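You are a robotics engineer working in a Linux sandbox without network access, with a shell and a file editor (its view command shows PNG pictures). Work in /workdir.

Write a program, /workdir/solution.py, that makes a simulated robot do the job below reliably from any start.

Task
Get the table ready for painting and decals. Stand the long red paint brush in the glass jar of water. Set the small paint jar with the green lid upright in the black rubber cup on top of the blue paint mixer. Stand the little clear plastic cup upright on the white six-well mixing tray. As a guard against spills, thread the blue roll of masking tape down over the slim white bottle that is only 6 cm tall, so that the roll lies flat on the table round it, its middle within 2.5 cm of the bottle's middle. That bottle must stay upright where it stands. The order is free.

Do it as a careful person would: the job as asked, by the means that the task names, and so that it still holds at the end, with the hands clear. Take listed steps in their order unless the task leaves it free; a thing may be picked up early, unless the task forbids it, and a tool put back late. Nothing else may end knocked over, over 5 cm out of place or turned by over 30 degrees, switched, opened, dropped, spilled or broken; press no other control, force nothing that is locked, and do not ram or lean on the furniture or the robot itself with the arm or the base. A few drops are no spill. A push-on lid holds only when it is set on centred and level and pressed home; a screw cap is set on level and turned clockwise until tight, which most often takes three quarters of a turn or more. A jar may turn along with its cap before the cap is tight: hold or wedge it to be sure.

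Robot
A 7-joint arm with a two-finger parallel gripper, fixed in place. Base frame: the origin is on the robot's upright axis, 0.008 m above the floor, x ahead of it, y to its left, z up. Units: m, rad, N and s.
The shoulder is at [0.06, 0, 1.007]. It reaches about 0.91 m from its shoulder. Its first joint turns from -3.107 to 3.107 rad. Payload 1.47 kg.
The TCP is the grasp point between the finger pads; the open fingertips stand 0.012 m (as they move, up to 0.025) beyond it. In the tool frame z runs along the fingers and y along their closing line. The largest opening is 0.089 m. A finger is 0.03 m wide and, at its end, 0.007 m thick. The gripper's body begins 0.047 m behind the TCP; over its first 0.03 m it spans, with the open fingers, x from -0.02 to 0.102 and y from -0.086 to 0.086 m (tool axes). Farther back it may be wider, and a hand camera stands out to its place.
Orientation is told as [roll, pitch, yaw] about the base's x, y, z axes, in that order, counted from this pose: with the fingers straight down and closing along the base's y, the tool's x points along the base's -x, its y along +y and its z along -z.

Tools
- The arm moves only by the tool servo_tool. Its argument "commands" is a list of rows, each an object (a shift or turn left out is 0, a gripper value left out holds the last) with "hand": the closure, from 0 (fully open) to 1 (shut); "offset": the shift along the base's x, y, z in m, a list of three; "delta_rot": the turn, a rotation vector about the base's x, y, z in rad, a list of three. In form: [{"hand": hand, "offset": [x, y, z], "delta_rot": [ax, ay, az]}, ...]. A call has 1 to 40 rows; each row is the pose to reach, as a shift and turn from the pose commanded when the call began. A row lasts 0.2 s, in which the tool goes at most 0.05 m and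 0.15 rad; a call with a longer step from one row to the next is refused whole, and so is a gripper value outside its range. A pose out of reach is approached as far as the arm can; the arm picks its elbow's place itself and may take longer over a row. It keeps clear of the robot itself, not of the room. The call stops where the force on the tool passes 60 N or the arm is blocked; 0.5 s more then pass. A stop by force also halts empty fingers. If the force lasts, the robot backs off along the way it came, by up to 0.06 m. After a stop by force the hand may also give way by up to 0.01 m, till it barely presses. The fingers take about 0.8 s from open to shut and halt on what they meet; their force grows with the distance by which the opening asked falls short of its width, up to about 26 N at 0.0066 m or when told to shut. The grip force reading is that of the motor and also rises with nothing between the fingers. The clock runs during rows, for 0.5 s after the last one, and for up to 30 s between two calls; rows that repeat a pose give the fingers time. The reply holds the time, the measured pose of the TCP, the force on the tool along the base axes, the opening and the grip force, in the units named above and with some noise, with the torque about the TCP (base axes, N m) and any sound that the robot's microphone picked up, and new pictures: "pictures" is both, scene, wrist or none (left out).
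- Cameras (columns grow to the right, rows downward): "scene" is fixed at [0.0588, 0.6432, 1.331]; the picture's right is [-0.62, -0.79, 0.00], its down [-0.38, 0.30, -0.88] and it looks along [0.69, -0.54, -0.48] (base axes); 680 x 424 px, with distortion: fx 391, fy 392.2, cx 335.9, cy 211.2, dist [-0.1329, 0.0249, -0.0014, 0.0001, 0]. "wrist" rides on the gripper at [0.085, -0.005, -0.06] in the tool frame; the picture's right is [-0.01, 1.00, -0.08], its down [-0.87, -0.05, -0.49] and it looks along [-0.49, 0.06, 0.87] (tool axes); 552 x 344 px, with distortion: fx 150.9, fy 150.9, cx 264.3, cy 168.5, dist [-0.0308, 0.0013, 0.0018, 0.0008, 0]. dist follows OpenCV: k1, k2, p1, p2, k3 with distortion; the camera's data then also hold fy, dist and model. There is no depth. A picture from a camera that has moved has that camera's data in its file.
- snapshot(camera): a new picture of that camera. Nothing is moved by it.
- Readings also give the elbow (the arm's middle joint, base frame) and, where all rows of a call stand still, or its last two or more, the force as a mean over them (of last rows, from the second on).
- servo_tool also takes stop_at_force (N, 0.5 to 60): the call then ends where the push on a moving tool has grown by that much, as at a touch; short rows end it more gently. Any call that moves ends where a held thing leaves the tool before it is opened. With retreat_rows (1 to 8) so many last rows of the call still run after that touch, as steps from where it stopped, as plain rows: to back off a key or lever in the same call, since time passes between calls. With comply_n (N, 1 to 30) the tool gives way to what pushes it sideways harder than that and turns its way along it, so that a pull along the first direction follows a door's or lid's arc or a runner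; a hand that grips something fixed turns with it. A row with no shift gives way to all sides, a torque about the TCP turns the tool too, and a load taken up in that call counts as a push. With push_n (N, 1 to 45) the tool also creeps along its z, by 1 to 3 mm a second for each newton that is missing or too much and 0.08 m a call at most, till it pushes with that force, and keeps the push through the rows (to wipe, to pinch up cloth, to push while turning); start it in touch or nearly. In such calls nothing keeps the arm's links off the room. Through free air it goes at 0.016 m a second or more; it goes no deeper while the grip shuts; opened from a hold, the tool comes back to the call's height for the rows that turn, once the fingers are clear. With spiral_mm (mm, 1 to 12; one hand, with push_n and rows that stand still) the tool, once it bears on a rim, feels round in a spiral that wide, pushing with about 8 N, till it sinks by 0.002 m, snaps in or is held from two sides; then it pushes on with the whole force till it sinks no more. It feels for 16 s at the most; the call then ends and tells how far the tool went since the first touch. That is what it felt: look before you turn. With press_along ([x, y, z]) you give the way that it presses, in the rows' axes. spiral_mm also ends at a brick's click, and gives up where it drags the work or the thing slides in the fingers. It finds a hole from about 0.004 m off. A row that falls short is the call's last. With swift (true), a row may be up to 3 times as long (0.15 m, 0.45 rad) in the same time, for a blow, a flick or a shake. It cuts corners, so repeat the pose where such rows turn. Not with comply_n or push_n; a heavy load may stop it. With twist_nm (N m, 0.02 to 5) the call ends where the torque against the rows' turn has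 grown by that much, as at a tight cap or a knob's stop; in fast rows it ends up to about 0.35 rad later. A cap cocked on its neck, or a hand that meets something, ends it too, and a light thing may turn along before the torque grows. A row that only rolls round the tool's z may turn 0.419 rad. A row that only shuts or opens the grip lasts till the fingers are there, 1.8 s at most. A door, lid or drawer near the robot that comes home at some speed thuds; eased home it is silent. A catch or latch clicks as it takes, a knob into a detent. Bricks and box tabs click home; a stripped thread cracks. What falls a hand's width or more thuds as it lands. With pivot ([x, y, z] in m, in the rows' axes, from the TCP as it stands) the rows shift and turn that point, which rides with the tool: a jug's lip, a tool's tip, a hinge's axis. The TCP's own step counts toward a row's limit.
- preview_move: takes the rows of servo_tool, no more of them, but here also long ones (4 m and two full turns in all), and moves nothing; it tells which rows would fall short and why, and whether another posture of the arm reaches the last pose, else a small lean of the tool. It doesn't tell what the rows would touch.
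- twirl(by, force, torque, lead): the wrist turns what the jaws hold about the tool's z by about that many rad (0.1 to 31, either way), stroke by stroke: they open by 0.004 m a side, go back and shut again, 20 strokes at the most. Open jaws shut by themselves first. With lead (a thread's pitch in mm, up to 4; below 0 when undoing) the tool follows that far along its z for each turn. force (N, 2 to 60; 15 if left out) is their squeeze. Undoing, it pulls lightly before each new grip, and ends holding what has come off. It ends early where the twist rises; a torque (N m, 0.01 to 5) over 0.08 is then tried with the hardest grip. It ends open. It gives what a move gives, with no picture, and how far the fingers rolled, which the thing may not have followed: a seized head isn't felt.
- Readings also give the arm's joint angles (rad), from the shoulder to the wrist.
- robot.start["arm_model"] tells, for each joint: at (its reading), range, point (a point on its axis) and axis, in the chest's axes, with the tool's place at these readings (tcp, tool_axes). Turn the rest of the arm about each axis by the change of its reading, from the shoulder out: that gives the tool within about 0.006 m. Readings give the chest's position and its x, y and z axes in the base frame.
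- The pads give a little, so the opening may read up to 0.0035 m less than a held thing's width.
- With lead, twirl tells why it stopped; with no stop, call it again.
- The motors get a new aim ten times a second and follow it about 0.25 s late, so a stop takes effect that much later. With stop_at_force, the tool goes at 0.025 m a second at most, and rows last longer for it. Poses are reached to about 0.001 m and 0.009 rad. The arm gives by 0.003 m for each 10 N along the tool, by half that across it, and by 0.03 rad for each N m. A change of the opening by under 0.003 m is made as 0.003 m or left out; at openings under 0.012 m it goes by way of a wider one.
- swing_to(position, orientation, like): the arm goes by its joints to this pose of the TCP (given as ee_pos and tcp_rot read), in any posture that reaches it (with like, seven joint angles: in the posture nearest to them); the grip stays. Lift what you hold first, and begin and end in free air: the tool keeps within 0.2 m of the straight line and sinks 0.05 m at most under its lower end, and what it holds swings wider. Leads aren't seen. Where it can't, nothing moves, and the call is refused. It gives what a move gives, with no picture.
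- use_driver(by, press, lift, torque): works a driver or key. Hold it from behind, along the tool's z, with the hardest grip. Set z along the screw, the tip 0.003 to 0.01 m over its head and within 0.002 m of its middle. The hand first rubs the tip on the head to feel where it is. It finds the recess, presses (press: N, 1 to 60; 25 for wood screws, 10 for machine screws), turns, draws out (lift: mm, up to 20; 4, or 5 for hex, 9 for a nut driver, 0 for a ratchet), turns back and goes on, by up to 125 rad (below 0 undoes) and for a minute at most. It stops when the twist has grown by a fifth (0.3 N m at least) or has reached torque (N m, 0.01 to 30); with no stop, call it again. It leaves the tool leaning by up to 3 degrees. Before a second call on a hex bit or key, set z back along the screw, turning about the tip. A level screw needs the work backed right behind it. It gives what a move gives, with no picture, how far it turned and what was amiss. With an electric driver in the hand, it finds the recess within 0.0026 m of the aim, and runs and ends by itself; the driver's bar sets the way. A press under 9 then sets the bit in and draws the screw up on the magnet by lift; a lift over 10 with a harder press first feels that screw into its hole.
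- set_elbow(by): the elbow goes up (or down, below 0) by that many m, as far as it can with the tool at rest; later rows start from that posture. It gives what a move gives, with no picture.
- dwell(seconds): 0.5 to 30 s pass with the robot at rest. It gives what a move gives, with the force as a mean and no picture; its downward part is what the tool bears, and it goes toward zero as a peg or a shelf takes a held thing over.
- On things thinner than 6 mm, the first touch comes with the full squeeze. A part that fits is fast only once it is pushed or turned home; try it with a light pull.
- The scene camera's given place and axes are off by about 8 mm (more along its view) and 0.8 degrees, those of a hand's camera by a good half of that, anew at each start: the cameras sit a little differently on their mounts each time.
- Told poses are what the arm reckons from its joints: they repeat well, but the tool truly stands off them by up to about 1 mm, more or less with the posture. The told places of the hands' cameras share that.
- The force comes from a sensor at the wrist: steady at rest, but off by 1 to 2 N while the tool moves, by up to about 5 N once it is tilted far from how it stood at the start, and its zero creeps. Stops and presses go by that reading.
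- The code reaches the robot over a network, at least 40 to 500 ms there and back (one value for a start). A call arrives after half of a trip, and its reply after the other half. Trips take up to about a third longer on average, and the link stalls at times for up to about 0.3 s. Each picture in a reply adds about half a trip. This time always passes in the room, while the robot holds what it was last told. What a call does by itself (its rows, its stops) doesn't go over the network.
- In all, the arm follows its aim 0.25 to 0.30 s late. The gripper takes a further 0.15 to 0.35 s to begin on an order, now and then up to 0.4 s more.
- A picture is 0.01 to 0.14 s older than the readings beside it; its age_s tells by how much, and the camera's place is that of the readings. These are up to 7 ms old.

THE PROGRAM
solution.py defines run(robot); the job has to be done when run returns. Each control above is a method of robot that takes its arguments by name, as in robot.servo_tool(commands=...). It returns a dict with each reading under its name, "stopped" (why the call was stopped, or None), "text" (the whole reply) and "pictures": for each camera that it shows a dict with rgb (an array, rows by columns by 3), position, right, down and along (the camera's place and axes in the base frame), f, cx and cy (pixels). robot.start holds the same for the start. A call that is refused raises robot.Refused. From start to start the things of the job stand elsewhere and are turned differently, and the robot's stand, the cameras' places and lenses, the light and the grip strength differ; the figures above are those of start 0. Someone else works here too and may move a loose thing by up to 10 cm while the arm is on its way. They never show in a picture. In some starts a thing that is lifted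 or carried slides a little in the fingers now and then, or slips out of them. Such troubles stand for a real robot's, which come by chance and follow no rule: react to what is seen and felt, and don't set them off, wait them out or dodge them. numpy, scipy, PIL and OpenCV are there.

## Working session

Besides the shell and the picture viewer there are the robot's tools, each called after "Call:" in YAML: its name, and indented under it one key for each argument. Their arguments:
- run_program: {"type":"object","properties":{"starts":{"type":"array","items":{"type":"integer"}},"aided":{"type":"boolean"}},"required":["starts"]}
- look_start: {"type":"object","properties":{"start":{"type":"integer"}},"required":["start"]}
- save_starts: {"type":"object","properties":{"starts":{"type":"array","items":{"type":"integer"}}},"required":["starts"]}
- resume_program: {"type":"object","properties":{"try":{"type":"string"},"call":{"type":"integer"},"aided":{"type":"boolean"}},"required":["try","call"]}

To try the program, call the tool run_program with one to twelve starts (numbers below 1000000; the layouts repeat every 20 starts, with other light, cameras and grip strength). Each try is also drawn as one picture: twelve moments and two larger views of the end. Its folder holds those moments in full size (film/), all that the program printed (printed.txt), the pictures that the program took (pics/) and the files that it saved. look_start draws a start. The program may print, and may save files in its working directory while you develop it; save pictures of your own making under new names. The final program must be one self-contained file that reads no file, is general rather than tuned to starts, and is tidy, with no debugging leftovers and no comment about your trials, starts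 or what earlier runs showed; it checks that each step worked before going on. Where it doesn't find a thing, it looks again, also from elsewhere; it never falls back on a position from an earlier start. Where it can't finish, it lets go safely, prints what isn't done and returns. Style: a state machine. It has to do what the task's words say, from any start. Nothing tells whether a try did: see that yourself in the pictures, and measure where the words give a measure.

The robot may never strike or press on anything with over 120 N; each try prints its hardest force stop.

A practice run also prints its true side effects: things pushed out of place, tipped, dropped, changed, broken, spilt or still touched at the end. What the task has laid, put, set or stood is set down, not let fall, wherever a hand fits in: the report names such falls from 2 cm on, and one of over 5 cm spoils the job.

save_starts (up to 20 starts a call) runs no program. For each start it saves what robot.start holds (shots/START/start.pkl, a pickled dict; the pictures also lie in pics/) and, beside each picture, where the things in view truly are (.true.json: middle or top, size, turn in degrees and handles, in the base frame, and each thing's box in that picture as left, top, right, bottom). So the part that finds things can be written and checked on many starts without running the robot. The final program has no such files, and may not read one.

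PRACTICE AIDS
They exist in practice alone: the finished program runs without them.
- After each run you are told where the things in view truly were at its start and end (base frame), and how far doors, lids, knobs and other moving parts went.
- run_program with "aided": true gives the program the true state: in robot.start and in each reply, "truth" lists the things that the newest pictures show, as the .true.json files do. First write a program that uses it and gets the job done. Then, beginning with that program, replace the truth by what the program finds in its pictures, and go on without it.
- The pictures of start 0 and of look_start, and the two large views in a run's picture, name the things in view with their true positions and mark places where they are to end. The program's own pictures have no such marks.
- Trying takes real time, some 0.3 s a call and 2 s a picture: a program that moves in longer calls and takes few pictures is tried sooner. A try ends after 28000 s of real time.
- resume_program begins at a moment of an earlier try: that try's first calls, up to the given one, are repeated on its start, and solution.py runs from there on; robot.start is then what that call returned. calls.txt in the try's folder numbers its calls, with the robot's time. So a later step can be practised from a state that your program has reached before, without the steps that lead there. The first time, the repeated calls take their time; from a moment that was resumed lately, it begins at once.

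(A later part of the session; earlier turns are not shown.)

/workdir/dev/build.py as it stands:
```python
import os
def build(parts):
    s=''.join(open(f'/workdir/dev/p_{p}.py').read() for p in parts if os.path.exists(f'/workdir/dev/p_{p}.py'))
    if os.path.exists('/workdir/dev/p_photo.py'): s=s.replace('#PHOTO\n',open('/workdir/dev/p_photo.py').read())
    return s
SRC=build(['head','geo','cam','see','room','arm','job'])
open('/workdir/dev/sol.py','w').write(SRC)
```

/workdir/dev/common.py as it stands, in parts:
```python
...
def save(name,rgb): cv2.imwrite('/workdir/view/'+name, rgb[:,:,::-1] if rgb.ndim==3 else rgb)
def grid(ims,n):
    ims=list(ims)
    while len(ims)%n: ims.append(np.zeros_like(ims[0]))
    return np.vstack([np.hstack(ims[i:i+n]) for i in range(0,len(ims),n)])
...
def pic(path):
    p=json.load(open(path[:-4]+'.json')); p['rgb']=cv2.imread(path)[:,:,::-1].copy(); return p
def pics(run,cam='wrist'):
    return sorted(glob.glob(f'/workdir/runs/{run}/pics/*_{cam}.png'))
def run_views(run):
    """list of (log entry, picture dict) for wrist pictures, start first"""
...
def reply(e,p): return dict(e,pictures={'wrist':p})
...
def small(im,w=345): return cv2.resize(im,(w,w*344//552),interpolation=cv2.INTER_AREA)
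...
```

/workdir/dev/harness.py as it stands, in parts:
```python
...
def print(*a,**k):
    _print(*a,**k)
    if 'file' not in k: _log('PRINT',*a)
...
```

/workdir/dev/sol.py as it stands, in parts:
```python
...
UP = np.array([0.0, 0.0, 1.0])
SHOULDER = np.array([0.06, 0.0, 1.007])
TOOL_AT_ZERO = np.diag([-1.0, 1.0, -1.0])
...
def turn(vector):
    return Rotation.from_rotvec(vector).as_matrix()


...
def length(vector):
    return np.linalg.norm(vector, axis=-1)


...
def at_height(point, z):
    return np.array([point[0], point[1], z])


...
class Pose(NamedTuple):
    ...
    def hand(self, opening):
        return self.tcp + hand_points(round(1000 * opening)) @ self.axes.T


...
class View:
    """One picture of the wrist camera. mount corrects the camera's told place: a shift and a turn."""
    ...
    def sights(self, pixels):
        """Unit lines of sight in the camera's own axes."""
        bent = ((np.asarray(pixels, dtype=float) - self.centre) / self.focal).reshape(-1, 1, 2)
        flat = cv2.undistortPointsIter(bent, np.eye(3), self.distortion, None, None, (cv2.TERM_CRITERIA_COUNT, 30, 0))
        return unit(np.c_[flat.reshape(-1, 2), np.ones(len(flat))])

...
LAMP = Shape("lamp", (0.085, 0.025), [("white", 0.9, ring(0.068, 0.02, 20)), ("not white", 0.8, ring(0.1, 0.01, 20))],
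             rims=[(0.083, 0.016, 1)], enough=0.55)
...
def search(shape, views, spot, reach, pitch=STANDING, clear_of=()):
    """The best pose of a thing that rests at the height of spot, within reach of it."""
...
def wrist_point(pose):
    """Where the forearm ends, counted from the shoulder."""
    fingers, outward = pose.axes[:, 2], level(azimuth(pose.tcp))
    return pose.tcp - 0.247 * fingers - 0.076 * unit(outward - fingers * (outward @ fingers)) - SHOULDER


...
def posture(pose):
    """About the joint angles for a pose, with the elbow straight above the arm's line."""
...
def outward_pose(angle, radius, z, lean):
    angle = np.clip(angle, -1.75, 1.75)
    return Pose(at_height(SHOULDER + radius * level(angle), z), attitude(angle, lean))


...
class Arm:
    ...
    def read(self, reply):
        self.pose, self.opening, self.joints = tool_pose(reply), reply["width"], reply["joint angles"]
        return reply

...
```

View /workdir/view/a.png

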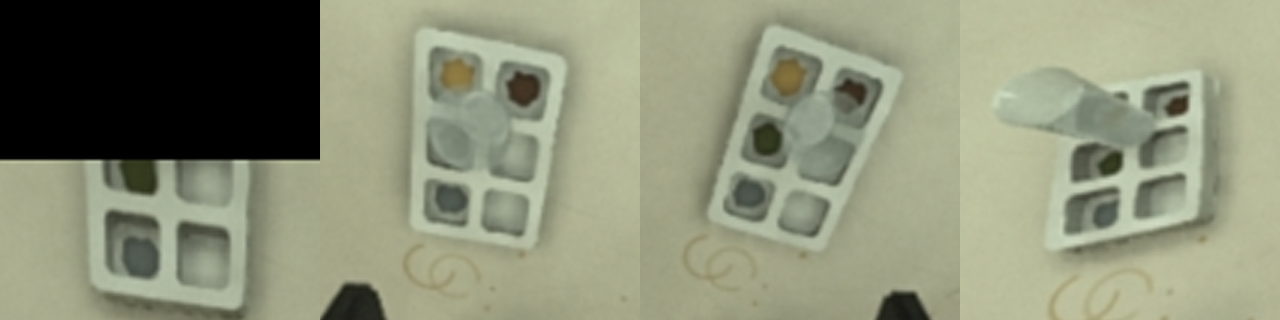

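View /workdir/runs/018_start109/film.png

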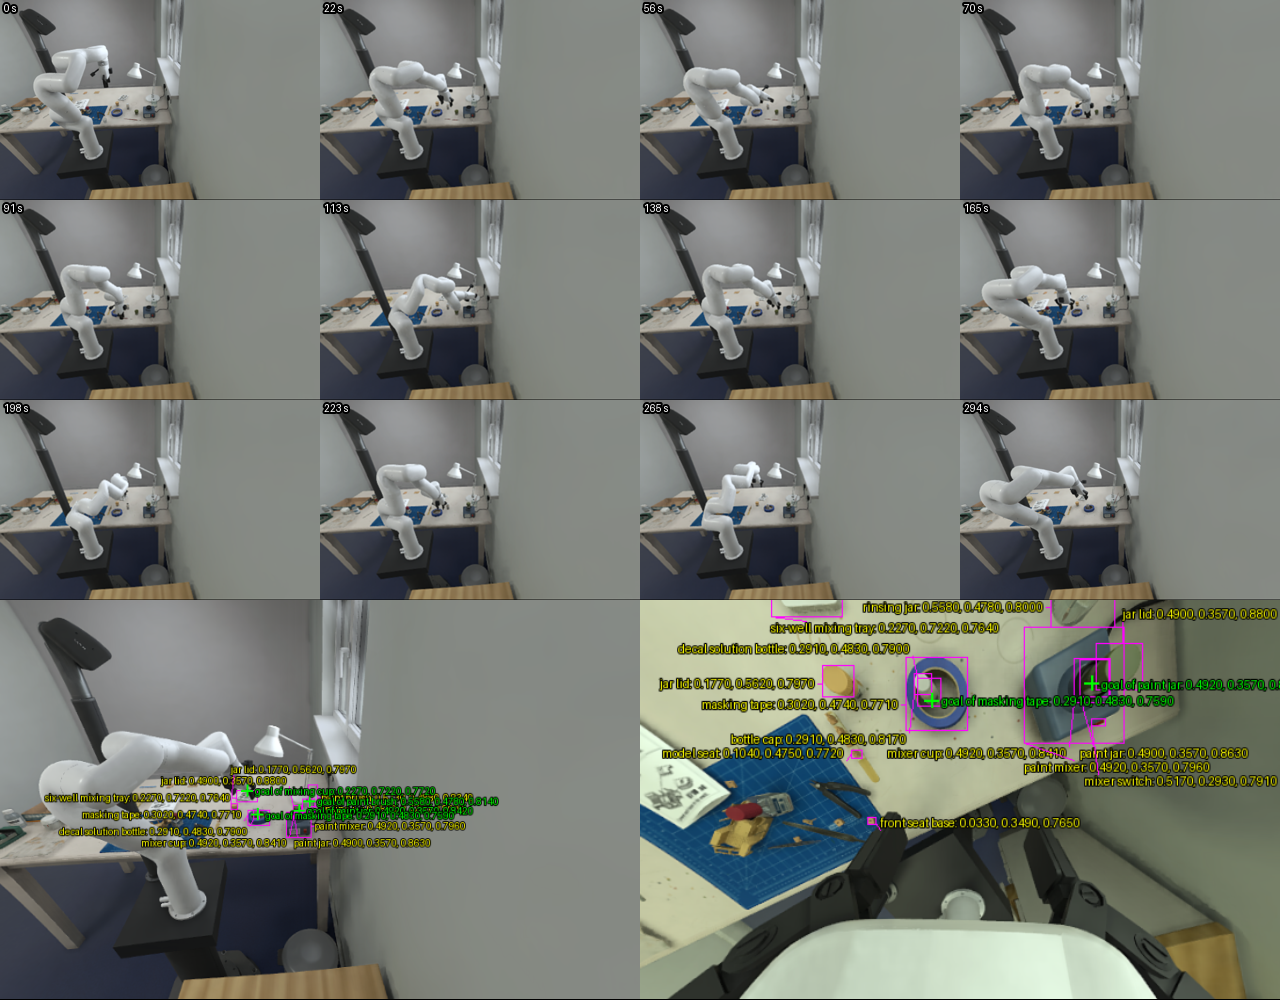

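Call:
run_program:
  starts: [110,111,112,113,114,115,116,117,118,119]

```text
start 110: the program ran to its end; ended at 291 s after 136 calls; force stops 0; side effects: none; picture: runs/019_start110/film.png
truly, at the start (base frame, m): paint brush middle [0.439, -0.044, 0.753], turned -60.0 degrees; rinsing jar middle [0.724, -0.054, 0.791], turned -45.0 degrees; paint jar middle [0.505, 0.017, 0.771], turned -50.0 degrees; rubber cup of the mixer top [0.573, -0.079, 0.833], turned -52.0 degrees; mixing cup middle [0.258, 0.173, 0.769], turned 39.0 degrees; six-well mixing tray middle [0.503, 0.431, 0.755], turned 130.0 degrees; masking tape middle [0.416, 0.178, 0.762], turned -143.0 degrees; white work table top [0.264, 0.519, 0.75], turned -52.0 degrees; decal solution bottle middle [0.528, 0.154, 0.781], turned -52.0 degrees; bottle cap middle [0.528, 0.154, 0.808], turned -52.0 degrees; jar lid middle [0.505, 0.017, 0.788], turned -50.0 degrees; model seat middle [0.376, 0.266, 0.763], turned 125.0 degrees; model seat middle [0.395, 0.278, 0.763], turned 118.0 degrees; seat painting stick middle [0.384, 0.272, 0.751], turned 32.0 degrees; jar lid middle [0.509, 0.292, 0.788], turned -37.0 degrees; model seat middle [0.415, 0.291, 0.763], turned 123.0 degrees
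truly, at the end (base frame, m): paint brush middle [0.741, -0.057, 0.825], turned 169.0 degrees; rinsing jar middle [0.724, -0.054, 0.791], turned -45.0 degrees; paint jar middle [0.572, -0.079, 0.853], turned -26.0 degrees; rubber cup of the mixer top [0.573, -0.079, 0.833], turned -52.0 degrees; mixing cup middle [0.491, 0.443, 0.779], turned -94.0 degrees; six-well mixing tray middle [0.503, 0.431, 0.755], turned 130.0 degrees; masking tape middle [0.53, 0.14, 0.762], turned 164.0 degrees; white work table top [0.264, 0.519, 0.75], turned -52.0 degrees; decal solution bottle middle [0.528, 0.154, 0.781], turned -52.0 degrees; jar lid middle [0.572, -0.079, 0.871], turned -26.0 degrees; bottle cap middle [0.528, 0.154, 0.808], turned -52.0 degrees; mixer cup middle [0.573, -0.079, 0.832], slid to -0.0 (shut 0.0, open 0.004); paint mixer middle [0.573, -0.079, 0.787], turned -52.0 degrees; jar lid middle [0.509, 0.292, 0.788], turned -37.0 degrees; model seat middle [0.376, 0.266, 0.763], turned 125.0 degrees; model seat middle [0.395, 0.278, 0.763], turned 118.0 degrees
truly, parts that move: mixer cup slides from 0 (shut) to 4 (open) mm: -0 at the start, -0 to 0.3 on the way, -0 at the end; mixer switch turns from -14 (shut) to 14 (open) degrees: -14 at the start, -14 to -14 on the way, -14 at the end; desk lamp switch slides from 0 (shut) to 2 (open) mm: -0 at the start, -0 to -0 on the way, -0 at the end; nipper handle turns from 0 (shut) to 19 (open) degrees: -0 at the start, -0 to -0 on the way, -0 at the end

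start 111: the program ran to its end; ended at 262 s after 129 calls; force stops 0; side effects: none; picture: runs/019_start111/film.png
truly, at the start (base frame, m): paint brush middle [0.449, 0.032, 0.761], turned 123.0 degrees; rinsing jar middle [0.759, 0.019, 0.798], turned -53.0 degrees; paint jar middle [0.531, 0.078, 0.778], turned -59.0 degrees; rubber cup of the mixer top [0.617, -0.025, 0.84], turned -44.0 degrees; mixing cup middle [0.328, 0.159, 0.776], turned 11.0 degrees; six-well mixing tray middle [0.515, 0.483, 0.762], turned 117.0 degrees; masking tape middle [0.422, 0.22, 0.77], turned -44.0 degrees; decal solution bottle middle [0.543, 0.201, 0.788], turned -44.0 degrees; bottle cap middle [0.543, 0.201, 0.815], turned -44.0 degrees; jar lid middle [0.531, 0.078, 0.795], turned -59.0 degrees; model seat middle [0.377, 0.292, 0.77], turned 133.0 degrees; model seat middle [0.395, 0.307, 0.77], turned 126.0 degrees; front seat base middle [0.258, 0.262, 0.763], turned 18.0 degrees; seat painting stick middle [0.384, 0.299, 0.758], turned 40.0 degrees; model seat middle [0.412, 0.321, 0.77], turned 131.0 degrees; jar lid middle [0.506, 0.334, 0.795], turned -29.0 degrees
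truly, at the end (base frame, m): paint brush middle [0.776, 0.015, 0.832], turned 171.0 degrees; rinsing jar middle [0.759, 0.019, 0.798], turned -53.0 degrees; paint jar middle [0.616, -0.024, 0.861], turned -70.0 degrees; rubber cup of the mixer top [0.617, -0.025, 0.84], turned -44.0 degrees; mixing cup middle [0.507, 0.499, 0.786], turned -49.0 degrees; six-well mixing tray middle [0.515, 0.484, 0.762], turned 117.0 degrees; masking tape middle [0.545, 0.186, 0.77], turned -94.0 degrees; white work table top [0.234, 0.528, 0.758], turned -44.0 degrees; decal solution bottle middle [0.543, 0.201, 0.788], turned -44.0 degrees; bottle cap middle [0.543, 0.201, 0.815], turned -44.0 degrees; jar lid middle [0.616, -0.024, 0.878], turned -70.0 degrees; mixer cup middle [0.617, -0.025, 0.839], slid to -0.0 (shut 0.0, open 0.004); paint mixer middle [0.617, -0.025, 0.794], turned -44.0 degrees; model seat middle [0.377, 0.292, 0.77], turned 133.0 degrees; model seat middle [0.395, 0.307, 0.77], turned 126.0 degrees; seat painting stick middle [0.384, 0.299, 0.758], turned 40.0 degrees
truly, parts that move: mixer cup slides from 0 (shut) to 4 (open) mm: -0 at the start, -0 to 0.2 on the way, -0 at the end; mixer switch turns from -14 (shut) to 14 (open) degrees: -14 at the start, -14 to -14 on the way, -14 at the end; nipper handle turns from 0 (shut) to 19 (open) degrees: -0 at the start, -0 to -0 on the way, -0 at the end; desk lamp switch slides from 0 (shut) to 2 (open) mm: -0 at the start, -0 to -0 on the way, -0 at the end

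start 112: the program ran to its end; ended at 273 s after 131 calls; force stops 0; side effects: none; picture: runs/019_start112/film.png
truly, at the start (base frame, m): paint brush middle [0.242, 0.3, 0.767], turned 156.0 degrees; rinsing jar middle [0.482, 0.532, 0.805], turned 11.0 degrees; paint jar middle [0.299, 0.416, 0.785], turned -14.0 degrees; rubber cup of the mixer top [0.425, 0.395, 0.847], turned 1.0 degrees; mixing cup middle [0.041, 0.335, 0.783], turned -107.0 degrees; six-well mixing tray middle [-0.014, 0.737, 0.769], turned -38.0 degrees; masking tape middle [0.114, 0.431, 0.777], turned 1.0 degrees; white work table top [-0.237, 0.517, 0.764], turned 1.0 degrees; decal solution bottle middle [0.213, 0.502, 0.795], turned 1.0 degrees; brush cap middle [-0.175, 0.463, 0.803], turned 64.0 degrees; nipper handle middle [-0.036, 0.43, 0.771], turned to -0.0 degrees (shut 0.0, open 19.0); sprue nippers middle [-0.068, 0.418, 0.771], turned 1.0 degrees; model seat middle [0.031, 0.45, 0.777], turned 178.0 degrees; model seat middle [0.033, 0.473, 0.777], turned 171.0 degrees; cement bottle middle [-0.175, 0.463, 0.793], turned 64.0 degrees; model seat middle [0.035, 0.496, 0.777], turned 176.0 degrees
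truly, at the end (base frame, m): paint brush middle [0.497, 0.543, 0.839], turned -135.0 degrees; rinsing jar middle [0.482, 0.532, 0.805], turned 11.0 degrees; paint jar middle [0.424, 0.394, 0.867], turned -25.0 degrees; rubber cup of the mixer top [0.425, 0.395, 0.847], turned 1.0 degrees; mixing cup middle [-0.028, 0.748, 0.793], turned -47.0 degrees; six-well mixing tray middle [-0.014, 0.737, 0.769], turned -38.0 degrees; masking tape middle [0.23, 0.497, 0.777], turned -24.0 degrees; white work table top [-0.237, 0.517, 0.764], turned 1.0 degrees; decal solution bottle middle [0.213, 0.502, 0.795], turned 1.0 degrees; bottle cap middle [0.213, 0.502, 0.822], turned 1.0 degrees; jar lid middle [0.424, 0.394, 0.885], turned -25.0 degrees; mixer cup middle [0.425, 0.395, 0.846], slid to -0.0 (shut 0.0, open 0.004); paint mixer middle [0.425, 0.395, 0.801], turned 1.0 degrees; mixer switch middle [0.455, 0.334, 0.796], turned to -14.0 degrees (shut -14.0, open 14.0); model seat middle [0.031, 0.45, 0.777], turned 178.0 degrees; model seat middle [0.033, 0.473, 0.777], turned 171.0 degrees
truly, parts that move: nipper handle turns from 0 (shut) to 19 (open) degrees: -0 at the start, -0 to -0 on the way, -0 at the end; mixer cup slides from 0 (shut) to 4 (open) mm: -0 at the start, -0 to 0.4 on the way, -0 at the end; mixer switch turns from -14 (shut) to 14 (open) degrees: -14 at the start, -14 to -14 on the way, -14 at the end; desk lamp switch slides from 0 (shut) to 2 (open) mm: -0 at the start, -0 to -0 on the way, -0 at the end

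start 113: the program ran to its end; ended at 291 s after 137 calls; force stops 0; side effects: none; picture: runs/019_start113/film.png
truly, at the start (base frame, m): paint brush middle [0.381, 0.082, 0.762], turned 123.0 degrees; rinsing jar middle [0.749, 0.059, 0.8], turned -25.0 degrees; paint jar middle [0.546, 0.091, 0.779], turned -59.0 degrees; rubber cup of the mixer top [0.626, -0.001, 0.842], turned -41.0 degrees; mixing cup middle [0.305, 0.2, 0.778], turned 14.0 degrees; six-well mixing tray middle [0.621, 0.493, 0.764], turned -8.0 degrees; masking tape middle [0.428, 0.235, 0.771], turned -123.0 degrees; white work table top [0.215, 0.532, 0.759], turned -41.0 degrees; decal solution bottle middle [0.541, 0.22, 0.789], turned -41.0 degrees; brush cap middle [0.225, 0.451, 0.798], turned 23.0 degrees; cement bottle middle [0.225, 0.451, 0.788], turned 23.0 degrees; jar lid middle [0.496, 0.352, 0.797], turned -26.0 degrees; nipper handle middle [0.307, 0.333, 0.765], turned to -0.0 degrees (shut 0.0, open 19.0); sprue nippers middle [0.275, 0.345, 0.765], turned -41.0 degrees; model seat middle [0.393, 0.321, 0.772], turned 128.0 degrees; model seat middle [0.41, 0.337, 0.772], turned 133.0 degrees
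truly, at the end (base frame, m): paint brush middle [0.767, 0.058, 0.833], turned 178.0 degrees; rinsing jar middle [0.749, 0.059, 0.8], turned -25.0 degrees; paint jar middle [0.626, -0.001, 0.862], turned -71.0 degrees; rubber cup of the mixer top [0.626, -0.001, 0.842], turned -41.0 degrees; mixing cup middle [0.64, 0.49, 0.788], turned -62.0 degrees; six-well mixing tray middle [0.621, 0.493, 0.764], turned -8.0 degrees; masking tape middle [0.539, 0.204, 0.771], turned -176.0 degrees; white work table top [0.215, 0.532, 0.759], turned -41.0 degrees; decal solution bottle middle [0.541, 0.22, 0.789], turned -41.0 degrees; bottle cap middle [0.541, 0.22, 0.817], turned -41.0 degrees; jar lid middle [0.626, -0.001, 0.88], turned -71.0 degrees; mixer cup middle [0.626, -0.001, 0.841], slid to -0.0 (shut 0.0, open 0.004); paint mixer middle [0.626, -0.001, 0.795], turned -41.0 degrees; model seat middle [0.376, 0.306, 0.772], turned 135.0 degrees; model seat middle [0.393, 0.321, 0.772], turned 128.0 degrees; seat painting stick middle [0.383, 0.313, 0.76], turned 42.0 degrees
truly, parts that move: nipper handle turns from 0 (shut) to 19 (open) degrees: -0 at the start, -0 to -0 on the way, -0 at the end; mixer cup slides from 0 (shut) to 4 (open) mm: -0 at the start, -0 to -0 on the way, -0 at the end; mixer switch turns from -14 (shut) to 14 (open) degrees: -14 at the start, -14 to -14 on the way, -14 at the end; desk lamp switch slides from 0 (shut) to 2 (open) mm: -0 at the start, -0 to -0 on the way, -0 at the end

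start 114: the program ran to its end; ended at 288 s after 134 calls; force stops 0; side effects: none; picture: runs/019_start114/film.png
truly, at the start (base frame, m): paint brush middle [0.451, 0.083, 0.757], turned -36.0 degrees; rinsing jar middle [0.792, 0.091, 0.795], turned -40.0 degrees; paint jar middle [0.574, 0.114, 0.775], turned -37.0 degrees; rubber cup of the mixer top [0.672, 0.035, 0.837], turned -39.0 degrees; mixing cup middle [0.319, 0.177, 0.773], turned -32.0 degrees; six-well mixing tray middle [0.593, 0.571, 0.759], turned -46.0 degrees; masking tape middle [0.455, 0.26, 0.767], turned -39.0 degrees; white work table top [0.238, 0.549, 0.754], turned -39.0 degrees; decal solution bottle middle [0.576, 0.252, 0.785], turned -39.0 degrees; bottle cap middle [0.576, 0.252, 0.812], turned -39.0 degrees; model seat middle [0.403, 0.327, 0.767], turned 138.0 degrees; model seat middle [0.419, 0.344, 0.767], turned 131.0 degrees; seat painting stick middle [0.409, 0.335, 0.755], turned 45.0 degrees; front seat base middle [0.287, 0.286, 0.76], turned 23.0 degrees; model seat middle [0.435, 0.36, 0.767], turned 136.0 degrees; nipper handle middle [0.338, 0.354, 0.761], turned to -0.0 degrees (shut 0.0, open 19.0)
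truly, at the end (base frame, m): paint brush middle [0.81, 0.09, 0.829], turned 175.0 degrees; rinsing jar middle [0.792, 0.091, 0.795], turned -40.0 degrees; paint jar middle [0.672, 0.036, 0.857], turned -49.0 degrees; rubber cup of the mixer top [0.672, 0.035, 0.837], turned -39.0 degrees; mixing cup middle [0.579, 0.584, 0.783], turned 123.0 degrees; six-well mixing tray middle [0.593, 0.571, 0.759], turned -46.0 degrees; masking tape middle [0.583, 0.236, 0.767], turned -65.0 degrees; white work table top [0.238, 0.549, 0.754], turned -39.0 degrees; decal solution bottle middle [0.576, 0.252, 0.785], turned -39.0 degrees; model seat middle [0.403, 0.327, 0.767], turned 138.0 degrees; front seat base middle [0.287, 0.286, 0.76], turned 23.0 degrees; model seat middle [0.419, 0.344, 0.767], turned 131.0 degrees; bottle cap middle [0.576, 0.252, 0.812], turned -39.0 degrees; seat painting stick middle [0.409, 0.335, 0.755], turned 45.0 degrees; nipper handle middle [0.338, 0.354, 0.761], turned to -0.0 degrees (shut 0.0, open 19.0); model seat middle [0.435, 0.36, 0.767], turned 136.0 degrees
truly, parts that move: nipper handle turns from 0 (shut) to 19 (open) degrees: -0 at the start, -0 to -0 on the way, -0 at the end; mixer cup slides from 0 (shut) to 4 (open) mm: -0 at the start, -0 to 0.2 on the way, -0 at the end; mixer switch turns from -14 (shut) to 14 (open) degrees: -14 at the start, -14 to -14 on the way, -14 at the end; desk lamp switch slides from 0 (shut) to 2 (open) mm: -0 at the start, -0 to -0 on the way, -0 at the end

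start 115: the program ran to its end; ended at 283 s after 139 calls; force stops 0; side effects: none; picture: runs/019_start115/film.png
truly, at the start (base frame, m): paint brush middle [0.298, -0.249, 0.77], turned 115.0 degrees; rinsing jar middle [0.516, -0.546, 0.807], turned -92.0 degrees; paint jar middle [0.392, -0.35, 0.787], turned -77.0 degrees; rubber cup of the mixer top [0.396, -0.482, 0.849], turned -90.0 degrees; mixing cup middle [0.405, -0.297, 0.785], turned 110.0 degrees; six-well mixing tray middle [0.709, -0.062, 0.771], turned -107.0 degrees; masking tape middle [0.436, -0.172, 0.779], turned -90.0 degrees; white work table top [0.526, 0.178, 0.766], turned -90.0 degrees; decal solution bottle middle [0.506, -0.272, 0.797], turned -90.0 degrees; mixer cup middle [0.396, -0.482, 0.848], slid to -0.0 (shut 0.0, open 0.004); mixer switch middle [0.334, -0.511, 0.798], turned to -14.0 degrees (shut -14.0, open 14.0); jar lid middle [0.392, -0.35, 0.804], turned -77.0 degrees; paint mixer middle [0.396, -0.482, 0.803], turned -90.0 degrees
truly, at the end (base frame, m): paint brush middle [0.524, -0.562, 0.841], turned 124.0 degrees; rinsing jar middle [0.516, -0.546, 0.807], turned -92.0 degrees; paint jar middle [0.396, -0.481, 0.87], turned -42.0 degrees; rubber cup of the mixer top [0.396, -0.482, 0.849], turned -90.0 degrees; mixing cup middle [0.714, -0.046, 0.795], turned 179.0 degrees; six-well mixing tray middle [0.709, -0.062, 0.771], turned -107.0 degrees; masking tape middle [0.496, -0.285, 0.779], turned -116.0 degrees; white work table top [0.526, 0.178, 0.766], turned -90.0 degrees; decal solution bottle middle [0.506, -0.272, 0.797], turned -90.0 degrees; bottle cap middle [0.506, -0.272, 0.824], turned -90.0 degrees; jar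 lid middle [0.396, -0.481, 0.887], turned -42.0 degrees; mixer cup middle [0.396, -0.482, 0.848], slid to -0.0 (shut 0.0, open 0.004); model seat middle [0.456, -0.089, 0.779], turned 87.0 degrees; model seat middle [0.479, -0.091, 0.779], turned 80.0 degrees; seat painting stick middle [0.466, -0.09, 0.767], turned -6.0 degrees; model seat middle [0.502, -0.094, 0.779], turned 85.0 degrees
truly, parts that move: mixer cup slides from 0 (shut) to 4 (open) mm: -0 at the start, -0 to -0 on the way, -0 at the end; mixer switch turns from -14 (shut) to 14 (open) degrees: -14 at the start, -14 to -14 on the way, -14 at the end; nipper handle turns from 0 (shut) to 19 (open) degrees: -0 at the start, -0 to -0 on the way, -0 at the end; desk lamp switch slides from 0 (shut) to 2 (open) mm: -0 at the start, -0 to -0 on the way, -0 at the end

start 116: the program ran to its end; ended at 275 s after 135 calls; force stops 0; side effects: none; picture: runs/019_start116/film.png
truly, at the start (base frame, m): paint brush middle [0.214, 0.337, 0.772], turned -167.0 degrees; rinsing jar middle [0.5, 0.561, 0.81], turned 21.0 degrees; paint jar middle [0.325, 0.436, 0.79], turned -12.0 degrees; rubber cup of the mixer top [0.454, 0.429, 0.852], turned 5.0 degrees; mixing cup middle [0.084, 0.337, 0.788], turned -166.0 degrees; six-well mixing tray middle [0.095, 0.684, 0.774], turned 15.0 degrees; masking tape middle [0.142, 0.44, 0.781], turned 5.0 degrees; white work table top [-0.215, 0.498, 0.769], turned 5.0 degrees; decal solution bottle middle [0.235, 0.519, 0.8], turned 5.0 degrees; mixer cup middle [0.454, 0.429, 0.851], slid to -0.0 (shut 0.0, open 0.004); mixer switch middle [0.49, 0.371, 0.801], turned to -14.0 degrees (shut -14.0, open 14.0); jar lid middle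 [0.325, 0.436, 0.807], turned -12.0 degrees; paint mixer middle [0.454, 0.429, 0.806], turned 5.0 degrees
truly, at the end (base frame, m): paint brush middle [0.514, 0.572, 0.844], turned -139.0 degrees; rinsing jar middle [0.5, 0.561, 0.81], turned 21.0 degrees; paint jar middle [0.454, 0.428, 0.872], turned -24.0 degrees; rubber cup of the mixer top [0.454, 0.429, 0.852], turned 5.0 degrees; mixing cup middle [0.112, 0.689, 0.798], turned 143.0 degrees; six-well mixing tray middle [0.095, 0.684, 0.774], turned 15.0 degrees; masking tape middle [0.247, 0.514, 0.781], turned 2.0 degrees; white work table top [-0.215, 0.498, 0.769], turned 5.0 degrees; decal solution bottle middle [0.235, 0.52, 0.8], turned 5.0 degrees; bottle cap middle [0.235, 0.52, 0.827], turned 5.0 degrees; jar lid middle [0.454, 0.428, 0.89], turned -24.0 degrees; mixer cup middle [0.454, 0.429, 0.851], slid to -0.0 (shut 0.0, open 0.004); model seat middle [0.058, 0.453, 0.782], turned -178.0 degrees; model seat middle [0.058, 0.476, 0.782], turned 175.0 degrees; paint mixer middle [0.454, 0.429, 0.806], turned 5.0 degrees; seat painting stick middle [0.058, 0.463, 0.77], turned 89.0 degrees
truly, parts that move: mixer cup slides from 0 (shut) to 4 (open) mm: -0 at the start, -0 to 0.1 on the way, -0 at the end; mixer switch turns from -14 (shut) to 14 (open) degrees: -14 at the start, -14 to -14 on the way, -14 at the end; nipper handle turns from 0 (shut) to 19 (open) degrees: -0 at the start, -0 to -0 on the way, -0 at the end; desk lamp switch slides from 0 (shut) to 2 (open) mm: -0 at the start, -0 to -0 on the way, -0 at the end

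start 117: the program ran to its end; ended at 271 s after 132 calls; force stops 0; side effects: none; picture: runs/019_start117/film.png
truly, at the start (base frame, m): paint brush middle [0.464, 0.118, 0.773], turned -44.0 degrees; rinsing jar middle [0.809, 0.056, 0.811], turned -50.0 degrees; paint jar middle [0.589, 0.107, 0.79], turned -37.0 degrees; rubber cup of the mixer top [0.665, 0.008, 0.853], turned -43.0 degrees; mixing cup middle [0.323, 0.225, 0.789], turned -155.0 degrees; six-well mixing tray middle [0.545, 0.5, 0.775], turned 148.0 degrees; masking tape middle [0.464, 0.248, 0.783], turned -43.0 degrees; white work table top [0.267, 0.551, 0.77], turned -43.0 degrees; decal solution bottle middle [0.585, 0.231, 0.8], turned -43.0 degrees; brush cap middle [0.276, 0.47, 0.809], turned 21.0 degrees; cement bottle middle [0.276, 0.47, 0.799], turned 21.0 degrees; spare wheel carrier middle [0.25, 0.411, 0.773], turned -43.0 degrees; sprue nippers middle [0.323, 0.363, 0.776], turned -43.0 degrees; front seat base middle [0.27, 0.35, 0.775], turned 54.0 degrees; nipper handle middle [0.354, 0.35, 0.776], turned to -0.0 degrees (shut 0.0, open 19.0); rear seat base middle [0.194, 0.431, 0.774], turned -53.0 degrees
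truly, at the end (base frame, m): paint brush middle [0.827, 0.054, 0.845], turned 173.0 degrees; rinsing jar middle [0.809, 0.056, 0.811], turned -50.0 degrees; paint jar middle [0.663, 0.009, 0.873], turned -49.0 degrees; rubber cup of the mixer top [0.665, 0.008, 0.853], turned -43.0 degrees; mixing cup middle [0.529, 0.509, 0.799], turned -95.0 degrees; six-well mixing tray middle [0.545, 0.5, 0.775], turned 148.0 degrees; masking tape middle [0.59, 0.214, 0.783], turned -43.0 degrees; white work table top [0.267, 0.551, 0.77], turned -43.0 degrees; decal solution bottle middle [0.585, 0.231, 0.8], turned -43.0 degrees; bottle cap middle [0.585, 0.231, 0.828], turned -43.0 degrees; jar lid middle [0.663, 0.009, 0.891], turned -49.0 degrees; mixer cup middle [0.665, 0.008, 0.852], slid to -0.0 (shut 0.0, open 0.004); model seat middle [0.417, 0.318, 0.782], turned 134.0 degrees; front seat base middle [0.299, 0.286, 0.775], turned 19.0 degrees; model seat middle [0.434, 0.334, 0.782], turned 127.0 degrees; seat painting stick middle [0.424, 0.325, 0.771], turned 41.0 degrees
truly, parts that move: nipper handle turns from 0 (shut) to 19 (open) degrees: -0 at the start, -0 to -0 on the way, -0 at the end; mixer cup slides from 0 (shut) to 4 (open) mm: -0 at the start, -0 to -0 on the way, -0 at the end; mixer switch turns from -14 (shut) to 14 (open) degrees: -14 at the start, -14 to -14 on the way, -14 at the end; desk lamp switch slides from 0 (shut) to 2 (open) mm: -0 at the start, -0 to -0 on the way, -0 at the end

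start 118: the program ran to its end; ended at 280 s after 133 calls; force stops 0; side effects: none; picture: runs/019_start118/film.png
truly, at the start (base frame, m): paint brush middle [0.292, 0.311, 0.761], turned -15.0 degrees; rinsing jar middle [0.558, 0.494, 0.799], turned 14.0 degrees; paint jar middle [0.367, 0.374, 0.779], turned -17.0 degrees; rubber cup of the mixer top [0.488, 0.367, 0.841], turned -2.0 degrees; mixing cup middle [0.159, 0.312, 0.777], turned -90.0 degrees; six-well mixing tray middle [0.128, 0.721, 0.763], turned 162.0 degrees; masking tape middle [0.18, 0.418, 0.77], turned -2.0 degrees; white work table top [-0.166, 0.522, 0.758], turned -2.0 degrees; decal solution bottle middle [0.283, 0.484, 0.789], turned -2.0 degrees; brush cap middle [-0.107, 0.465, 0.797], turned 62.0 degrees; nipper handle middle [0.03, 0.425, 0.765], turned to -0.0 degrees (shut 0.0, open 19.0); sprue nippers middle [-0.002, 0.415, 0.765], turned -2.0 degrees; cement bottle middle [-0.107, 0.465, 0.787], turned 62.0 degrees; model seat middle [0.101, 0.464, 0.771], turned 168.0 degrees; model seat middle [0.098, 0.441, 0.771], turned 175.0 degrees; model seat middle [0.105, 0.487, 0.771], turned 173.0 degrees
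truly, at the end (base frame, m): paint brush middle [0.572, 0.506, 0.833], turned -141.0 degrees; rinsing jar middle [0.558, 0.494, 0.799], turned 14.0 degrees; paint jar middle [0.487, 0.367, 0.862], turned -29.0 degrees; rubber cup of the mixer top [0.488, 0.367, 0.841], turned -2.0 degrees; mixing cup middle [0.146, 0.715, 0.787], turned 54.0 degrees; six-well mixing tray middle [0.128, 0.721, 0.763], turned 162.0 degrees; masking tape middle [0.293, 0.475, 0.77], turned -41.0 degrees; white work table top [-0.166, 0.522, 0.758], turned -2.0 degrees; decal solution bottle middle [0.283, 0.484, 0.789], turned -2.0 degrees; bottle cap middle [0.283, 0.484, 0.816], turned -2.0 degrees; jar lid middle [0.487, 0.367, 0.879], turned -29.0 degrees; mixer cup middle [0.488, 0.367, 0.84], slid to -0.0 (shut 0.0, open 0.004); paint mixer middle [0.488, 0.367, 0.795], turned -2.0 degrees; model seat middle [0.098, 0.441, 0.771], turned 175.0 degrees; model seat middle [0.101, 0.464, 0.771], turned 168.0 degrees; seat painting stick middle [0.099, 0.451, 0.759], turned 82.0 degrees
truly, parts that move: nipper handle turns from 0 (shut) to 19 (open) degrees: -0 at the start, -0 to -0 on the way, -0 at the end; mixer cup slides from 0 (shut) to 4 (open) mm: -0 at the start, -0 to 0.1 on the way, -0 at the end; mixer switch turns from -14 (shut) to 14 (open) degrees: -14 at the start, -14 to -14 on the way, -14 at the end; desk lamp switch slides from 0 (shut) to 2 (open) mm: -0 at the start, -0 to -0 on the way, -0 at the end

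start 119: the program ran to its end; ended at 320 s after 158 calls; force stops 0; side effects: none; picture: runs/019_start119/film.png
truly, at the start (base frame, m): paint brush middle [0.368, 0.173, 0.764], turned 141.0 degrees; rinsing jar middle [0.781, -0.011, 0.802], turned -46.0 degrees; paint jar middle [0.549, 0.059, 0.782], turned -59.0 degrees; rubber cup of the mixer top [0.636, -0.045, 0.844], turned -51.0 degrees; mixing cup middle [0.518, 0.109, 0.78], turned 111.0 degrees; six-well mixing tray middle [0.688, 0.376, 0.766], turned 42.0 degrees; masking tape middle [0.472, 0.222, 0.774], turned -51.0 degrees; decal solution bottle middle [0.589, 0.188, 0.792], turned -51.0 degrees; jar lid middle [0.549, 0.059, 0.799], turned -59.0 degrees; mixer cup middle [0.636, -0.045, 0.843], slid to -0.0 (shut 0.0, open 0.004); bottle cap middle [0.589, 0.188, 0.819], turned -51.0 degrees; paint mixer middle [0.636, -0.045, 0.798], turned -51.0 degrees; model seat middle [0.436, 0.298, 0.774], turned 126.0 degrees; model seat middle [0.455, 0.311, 0.774], turned 119.0 degrees; jar lid middle [0.568, 0.325, 0.799], turned -36.0 degrees; seat painting stick middle [0.444, 0.304, 0.762], turned 33.0 degrees
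truly, at the end (base frame, m): paint brush middle [0.798, -0.016, 0.836], turned 167.0 degrees; rinsing jar middle [0.781, -0.011, 0.802], turned -46.0 degrees; paint jar middle [0.634, -0.045, 0.865], turned -11.0 degrees; rubber cup of the mixer top [0.636, -0.045, 0.844], turned -51.0 degrees; mixing cup middle [0.7, 0.388, 0.79], turned 87.0 degrees; six-well mixing tray middle [0.688, 0.376, 0.766], turned 42.0 degrees; masking tape middle [0.592, 0.17, 0.774], turned -87.0 degrees; white work table top [0.322, 0.55, 0.761], turned -51.0 degrees; decal solution bottle middle [0.589, 0.188, 0.792], turned -51.0 degrees; model seat middle [0.436, 0.298, 0.774], turned 126.0 degrees; bottle cap middle [0.589, 0.188, 0.819], turned -51.0 degrees; front seat base middle [0.314, 0.283, 0.767], turned 11.0 degrees; model seat middle [0.455, 0.311, 0.774], turned 119.0 degrees; seat painting stick middle [0.444, 0.304, 0.762], turned 33.0 degrees; nipper handle middle [0.379, 0.339, 0.768], turned to -0.0 degrees (shut 0.0, open 19.0); model seat middle [0.474, 0.323, 0.774], turned 124.0 degrees
truly, parts that move: mixer cup slides from 0 (shut) to 4 (open) mm: -0 at the start, -0 to 0.1 on the way, -0 at the end; mixer switch turns from -14 (shut) to 14 (open) degrees: -14 at the start, -14 to -14 on the way, -14 at the end; nipper handle turns from 0 (shut) to 19 (open) degrees: -0 at the start, -0 to -0 on the way, -0 at the end; leaf of the pointed tweezers turns from 0 (shut) to 1 (open) degrees: -0 at the start, -0 to -0 on the way, -0 at the end; desk lamp switch slides from 0 (shut) to 2 (open) mm: -0 at the start, -0 to -0 on the way, -0 at the end
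```

```bash
cd /workdir; wc -c runs/01[89]_*/printed.txt | tail -1; sed -n '1,3p;30,34p' runs/019_start119/calls.txt | cut -c1-220; echo; grep -il "left the tool\|thud\|slid\|blocked\|refused" runs/01[89]_*/calls.txt; cmp solution.py runs/019_start119/solution.py && cmp solution.py runs/018_start100/solution.py && echo same file
cd dev; python - <<'E'
from common import *
P=pics('019_start119'); print(len(P), len(pics('019_start118')))
save('a.png',grid([cv2.putText(small(pic(p)['rgb'],300),p[-13:-10],(3,14),0,.5,(255,255,0),1) for p in P[9:29]],5))
E
```

```text
0 total
1 3.7 s swing_to
2 4.5 s servo_tool
3 8.2 s swing_to
30 76.6 s servo_tool
31 79.3 s servo_tool
32 80.2 s servo_tool
33 83.6 s servo_tool
34 85.5 s swing_to

same file
54 41
```

View /workdir/view/a.png

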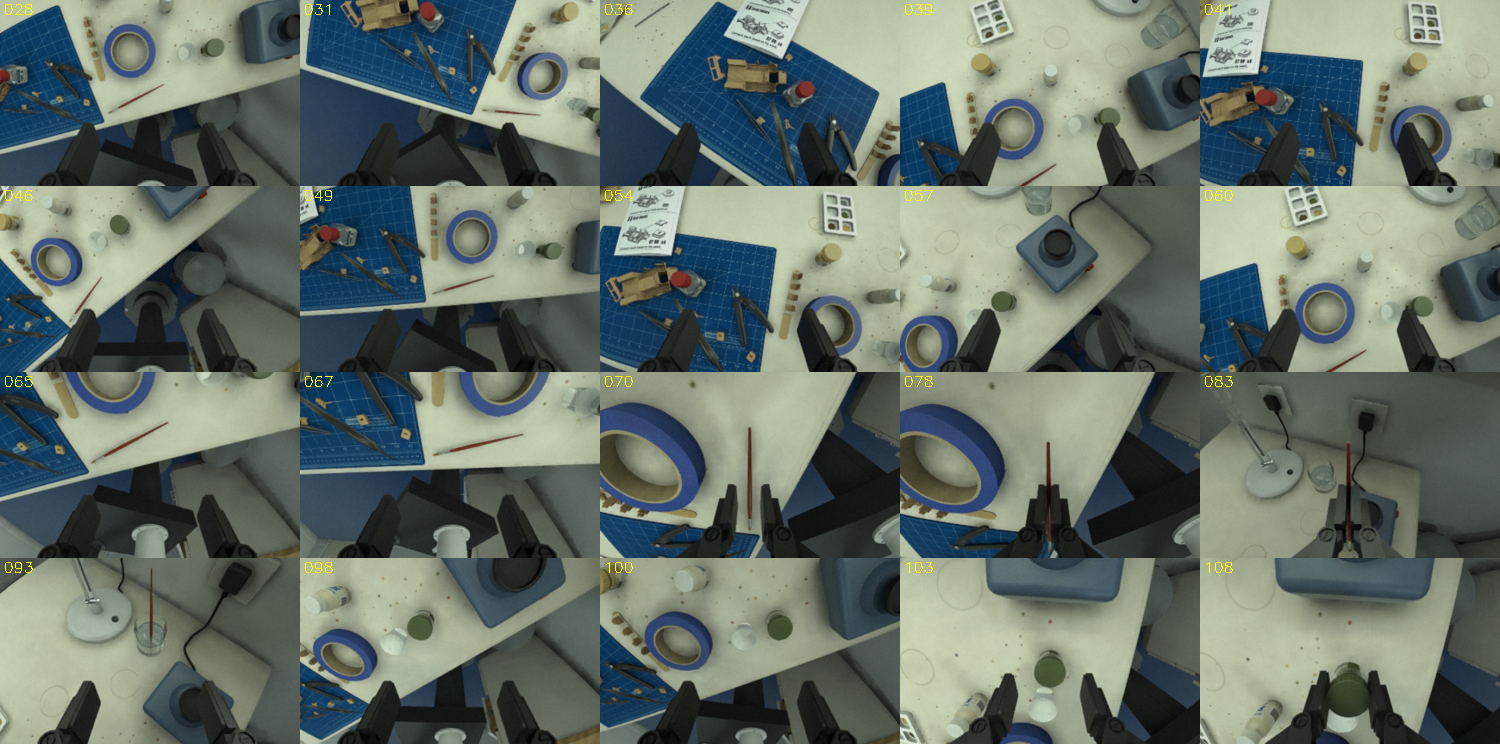

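View /workdir/runs/019_start119/film.png

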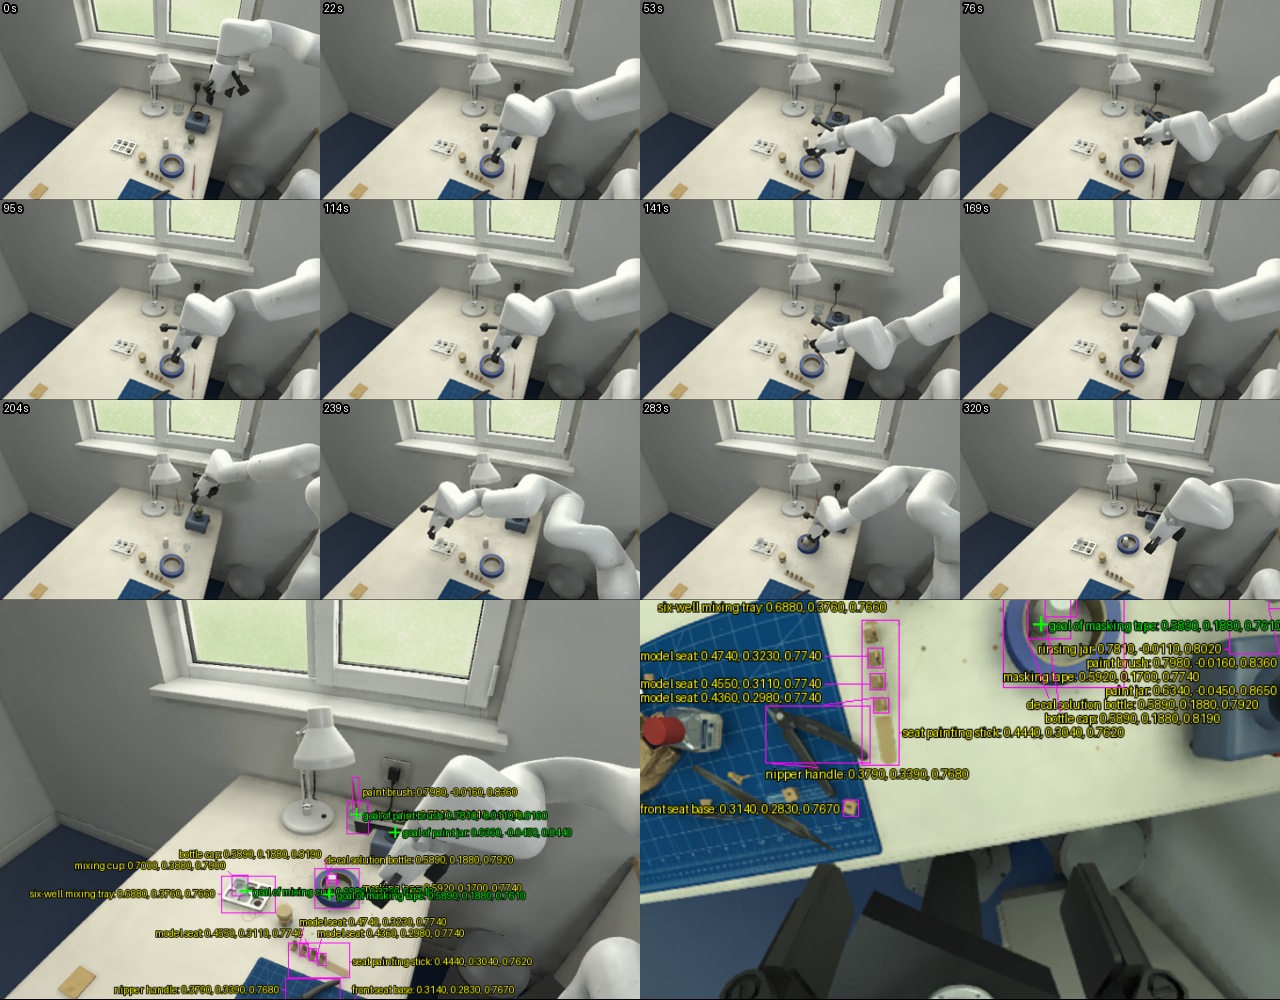

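```bash
cd /workdir/dev; cat > t_v.py <<'E'
import build,sol
from sol import *
from common import *
from multiprocessing import Pool
cv2.setNumThreads(1)
def mk(q):
    ax=np.c_[q['right'],q['down'],q['along']]@np.array([[0,1,0],[-.87,0,-.49],[-.49,0,.87]])
    ax=Rotation.from_matrix(ax).as_matrix()
    return View({'pictures':{'wrist':q},'ee_pos':np.array(q['position'])-ax@[.085,0,-.06],'tcp_rot':Rotation.from_matrix(ax@TOOL_AT_ZERO).as_euler('xyz'),'width':.089},np.zeros(6))
P=pics('019_start119'); V=[mk(pic(p)) for p in P[:19]]
print(V[0].focal,V[0].rgb.shape)
for a,b in ((3,9),(9,14),(14,19)):
    t=search(LAMP,V[a:b],at_height(SHOULDER,.761),1.1); print(P[a][-13:-10],P[b-1][-13:-10],round(t.score,2),t.middle.round(3))
a=np.radians(-51); print('expected',(np.array([.636,-.045,0])+turn(UP*a)@[.046,.29,0]).round(3))
for r in sorted(os.listdir('../runs')):
    if r[:3]>='018':
        q=pic(pics(r)[1]); print(r[-3:],len(pics(r)),'half fov up %.0f'%np.degrees(np.arctan(q['cy']/q['f'])),end='; ')
E
python t_v.py; grep -h "spot  lamp\|weak lamp\|spot lamp" ../runs/01[2-7]*/out.txt | awk '{print $1,$3}' | sort | uniq -c | tr '\n' ';'
```

```text
[243.4 243.9] (344, 552, 3)
007 023 0.38 [0.873 0.108 0.774]
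028 041 0.29 [0.322 0.654 0.774]
046 060 0.27 [0.322 0.643 0.774]
expected [0.89  0.102 0.   ]
100 41 half fov up 49; 101 41 half fov up 46; 102 44 half fov up 46; 103 41 half fov up 44; 104 41 half fov up 49; 105 41 half fov up 48; 106 44 half fov up 44; 107 41 half fov up 43; 108 41 half fov up 46; 109 44 half fov up 52; 110 43 half fov up 47; 111 41 half fov up 49; 112 41 half fov up 49; 113 44 half fov up 38; 114 41 half fov up 37; 115 45 half fov up 38; 116 44 half fov up 50; 117 41 half fov up 51; 118 41 half fov up 52; 119 54 half fov up 36;      14 spot None;      1 spot s=0.59;      2 spot s=0.67;      3 spot s=0.76;      2 spot s=0.77;      3 spot s=0.79;      1 spot s=0.81;      3 spot s=0.82;      5 spot s=0.83;      3 spot s=0.84;      6 spot s=0.85;      4 spot s=0.86;      2 spot s=0.87;      5 spot s=0.88;      1 spot s=0.89;      1 spot s=0.90;      1 spot s=0.91;      1 spot s=0.92;      1 spot s=0.94;      2 spot s=0.95;      2 weak s=0.27;      1 weak s=0.28;      1 weak s=0.31;      1 weak s=0.37;      2 weak s=0.38;      2 weak s=0.39;      1 weak s=0.45;      1 weak s=0.46;      1 weak s=0.48;      1 weak s=0.50;      1 weak s=0.52;
```

```bash
cd /workdir/dev
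python - <<'E'
import sol,re
from common import *
out=[]
for r in sorted(os.listdir('../runs')):
    if not '012'<=r[:3]<='017': continue
    T=open(f'../runs/{r}/out.txt').read(); L=re.findall(r'spot +lamp (None|s=[\d.]+)',T)
    if not L: continue
    e,p=run_views(r)[1]; v=sol.View(reply(e,p),np.zeros(6)); x,_,z=v.sights([v.centre[0],0])[0]@v.axes.T@v.tool
    out.append((round(float(np.arctan2(x,z)),2),r[9:],'/'.join(l.replace('s=','') for l in L)))
print('; '.join(f'{a} #{b} {c}' for a,b,c in sorted(set(out))))
for lift in (0,.12,.25):
  for t in (.75,.77):
    p=sol.outward_pose(0,.455+.14*lift,t+.17,.8+lift); h=p.hand(.089); hi=h[h[:,2]>t+.25]
    print(lift,t,sol.posture(p).round(2),round(sol.length(sol.wrist_point(p)),3),round(hi[:,0].max()-.06,3))
E
```

```text
0.07 #27 None/None/0.85; 0.07 #27 None/None/0.86; 0.17 #28 0.83; 0.2 #22 0.83; 0.2 #34 0.84; 0.2 #38 0.86; 0.22 #23 None/None/0.94; 0.22 #23 None/None/0.95; 0.22 #24 0.79; 0.22 #3 0.83; 0.22 #46 None/0.59; 0.23 #48 0.67; 0.24 #47 0.76; 0.25 #42 0.88; 0.25 #42 0.89; 0.25 #45 0.77; 0.26 #14 0.86; 0.26 #35 0.88; 0.26 #37 0.87; 0.26 #43 0.76; 0.29 #18 0.67; 0.29 #25 0.76; 0.29 #25 0.79; 0.3 #26 0.81; 0.31 #40 None/0.79; 0.32 #21 0.85; 0.33 #49 0.87; 0.34 #1 0.82; 0.34 #16 0.88; 0.34 #33 0.90; 0.34 #33 0.91; 0.34 #41 0.77; 0.35 #17 0.85; 0.35 #30 0.92; 0.36 #12 0.88; 0.36 #15 0.85; 0.36 #39 0.88; 0.37 #36 0.82; 0.38 #29 0.84; 0.38 #29 0.85; 0.39 #31 0.82; 0.43 #44 0.84
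0 0.75 [ 0.   -0.19  0.    2.84  0.   -0.32 -0.  ] 0.227 0.494
0 0.77 [ 0.   -0.26  0.    2.83  0.   -0.23 -0.  ] 0.23 0.494
0.12 0.75 [ 0.   -0.06  0.    2.84  0.   -0.56 -0.  ] 0.229 0.497
0.12 0.77 [ 0.   -0.14  0.    2.83  0.   -0.47 -0.  ] 0.23 0.497
0.25 0.75 [ 0.    0.11  0.    2.8   0.   -0.82 -0.  ] 0.24 0.5
0.25 0.77 [ 0.    0.02  0.    2.81  0.   -0.74 -0.  ] 0.238 0.5
```

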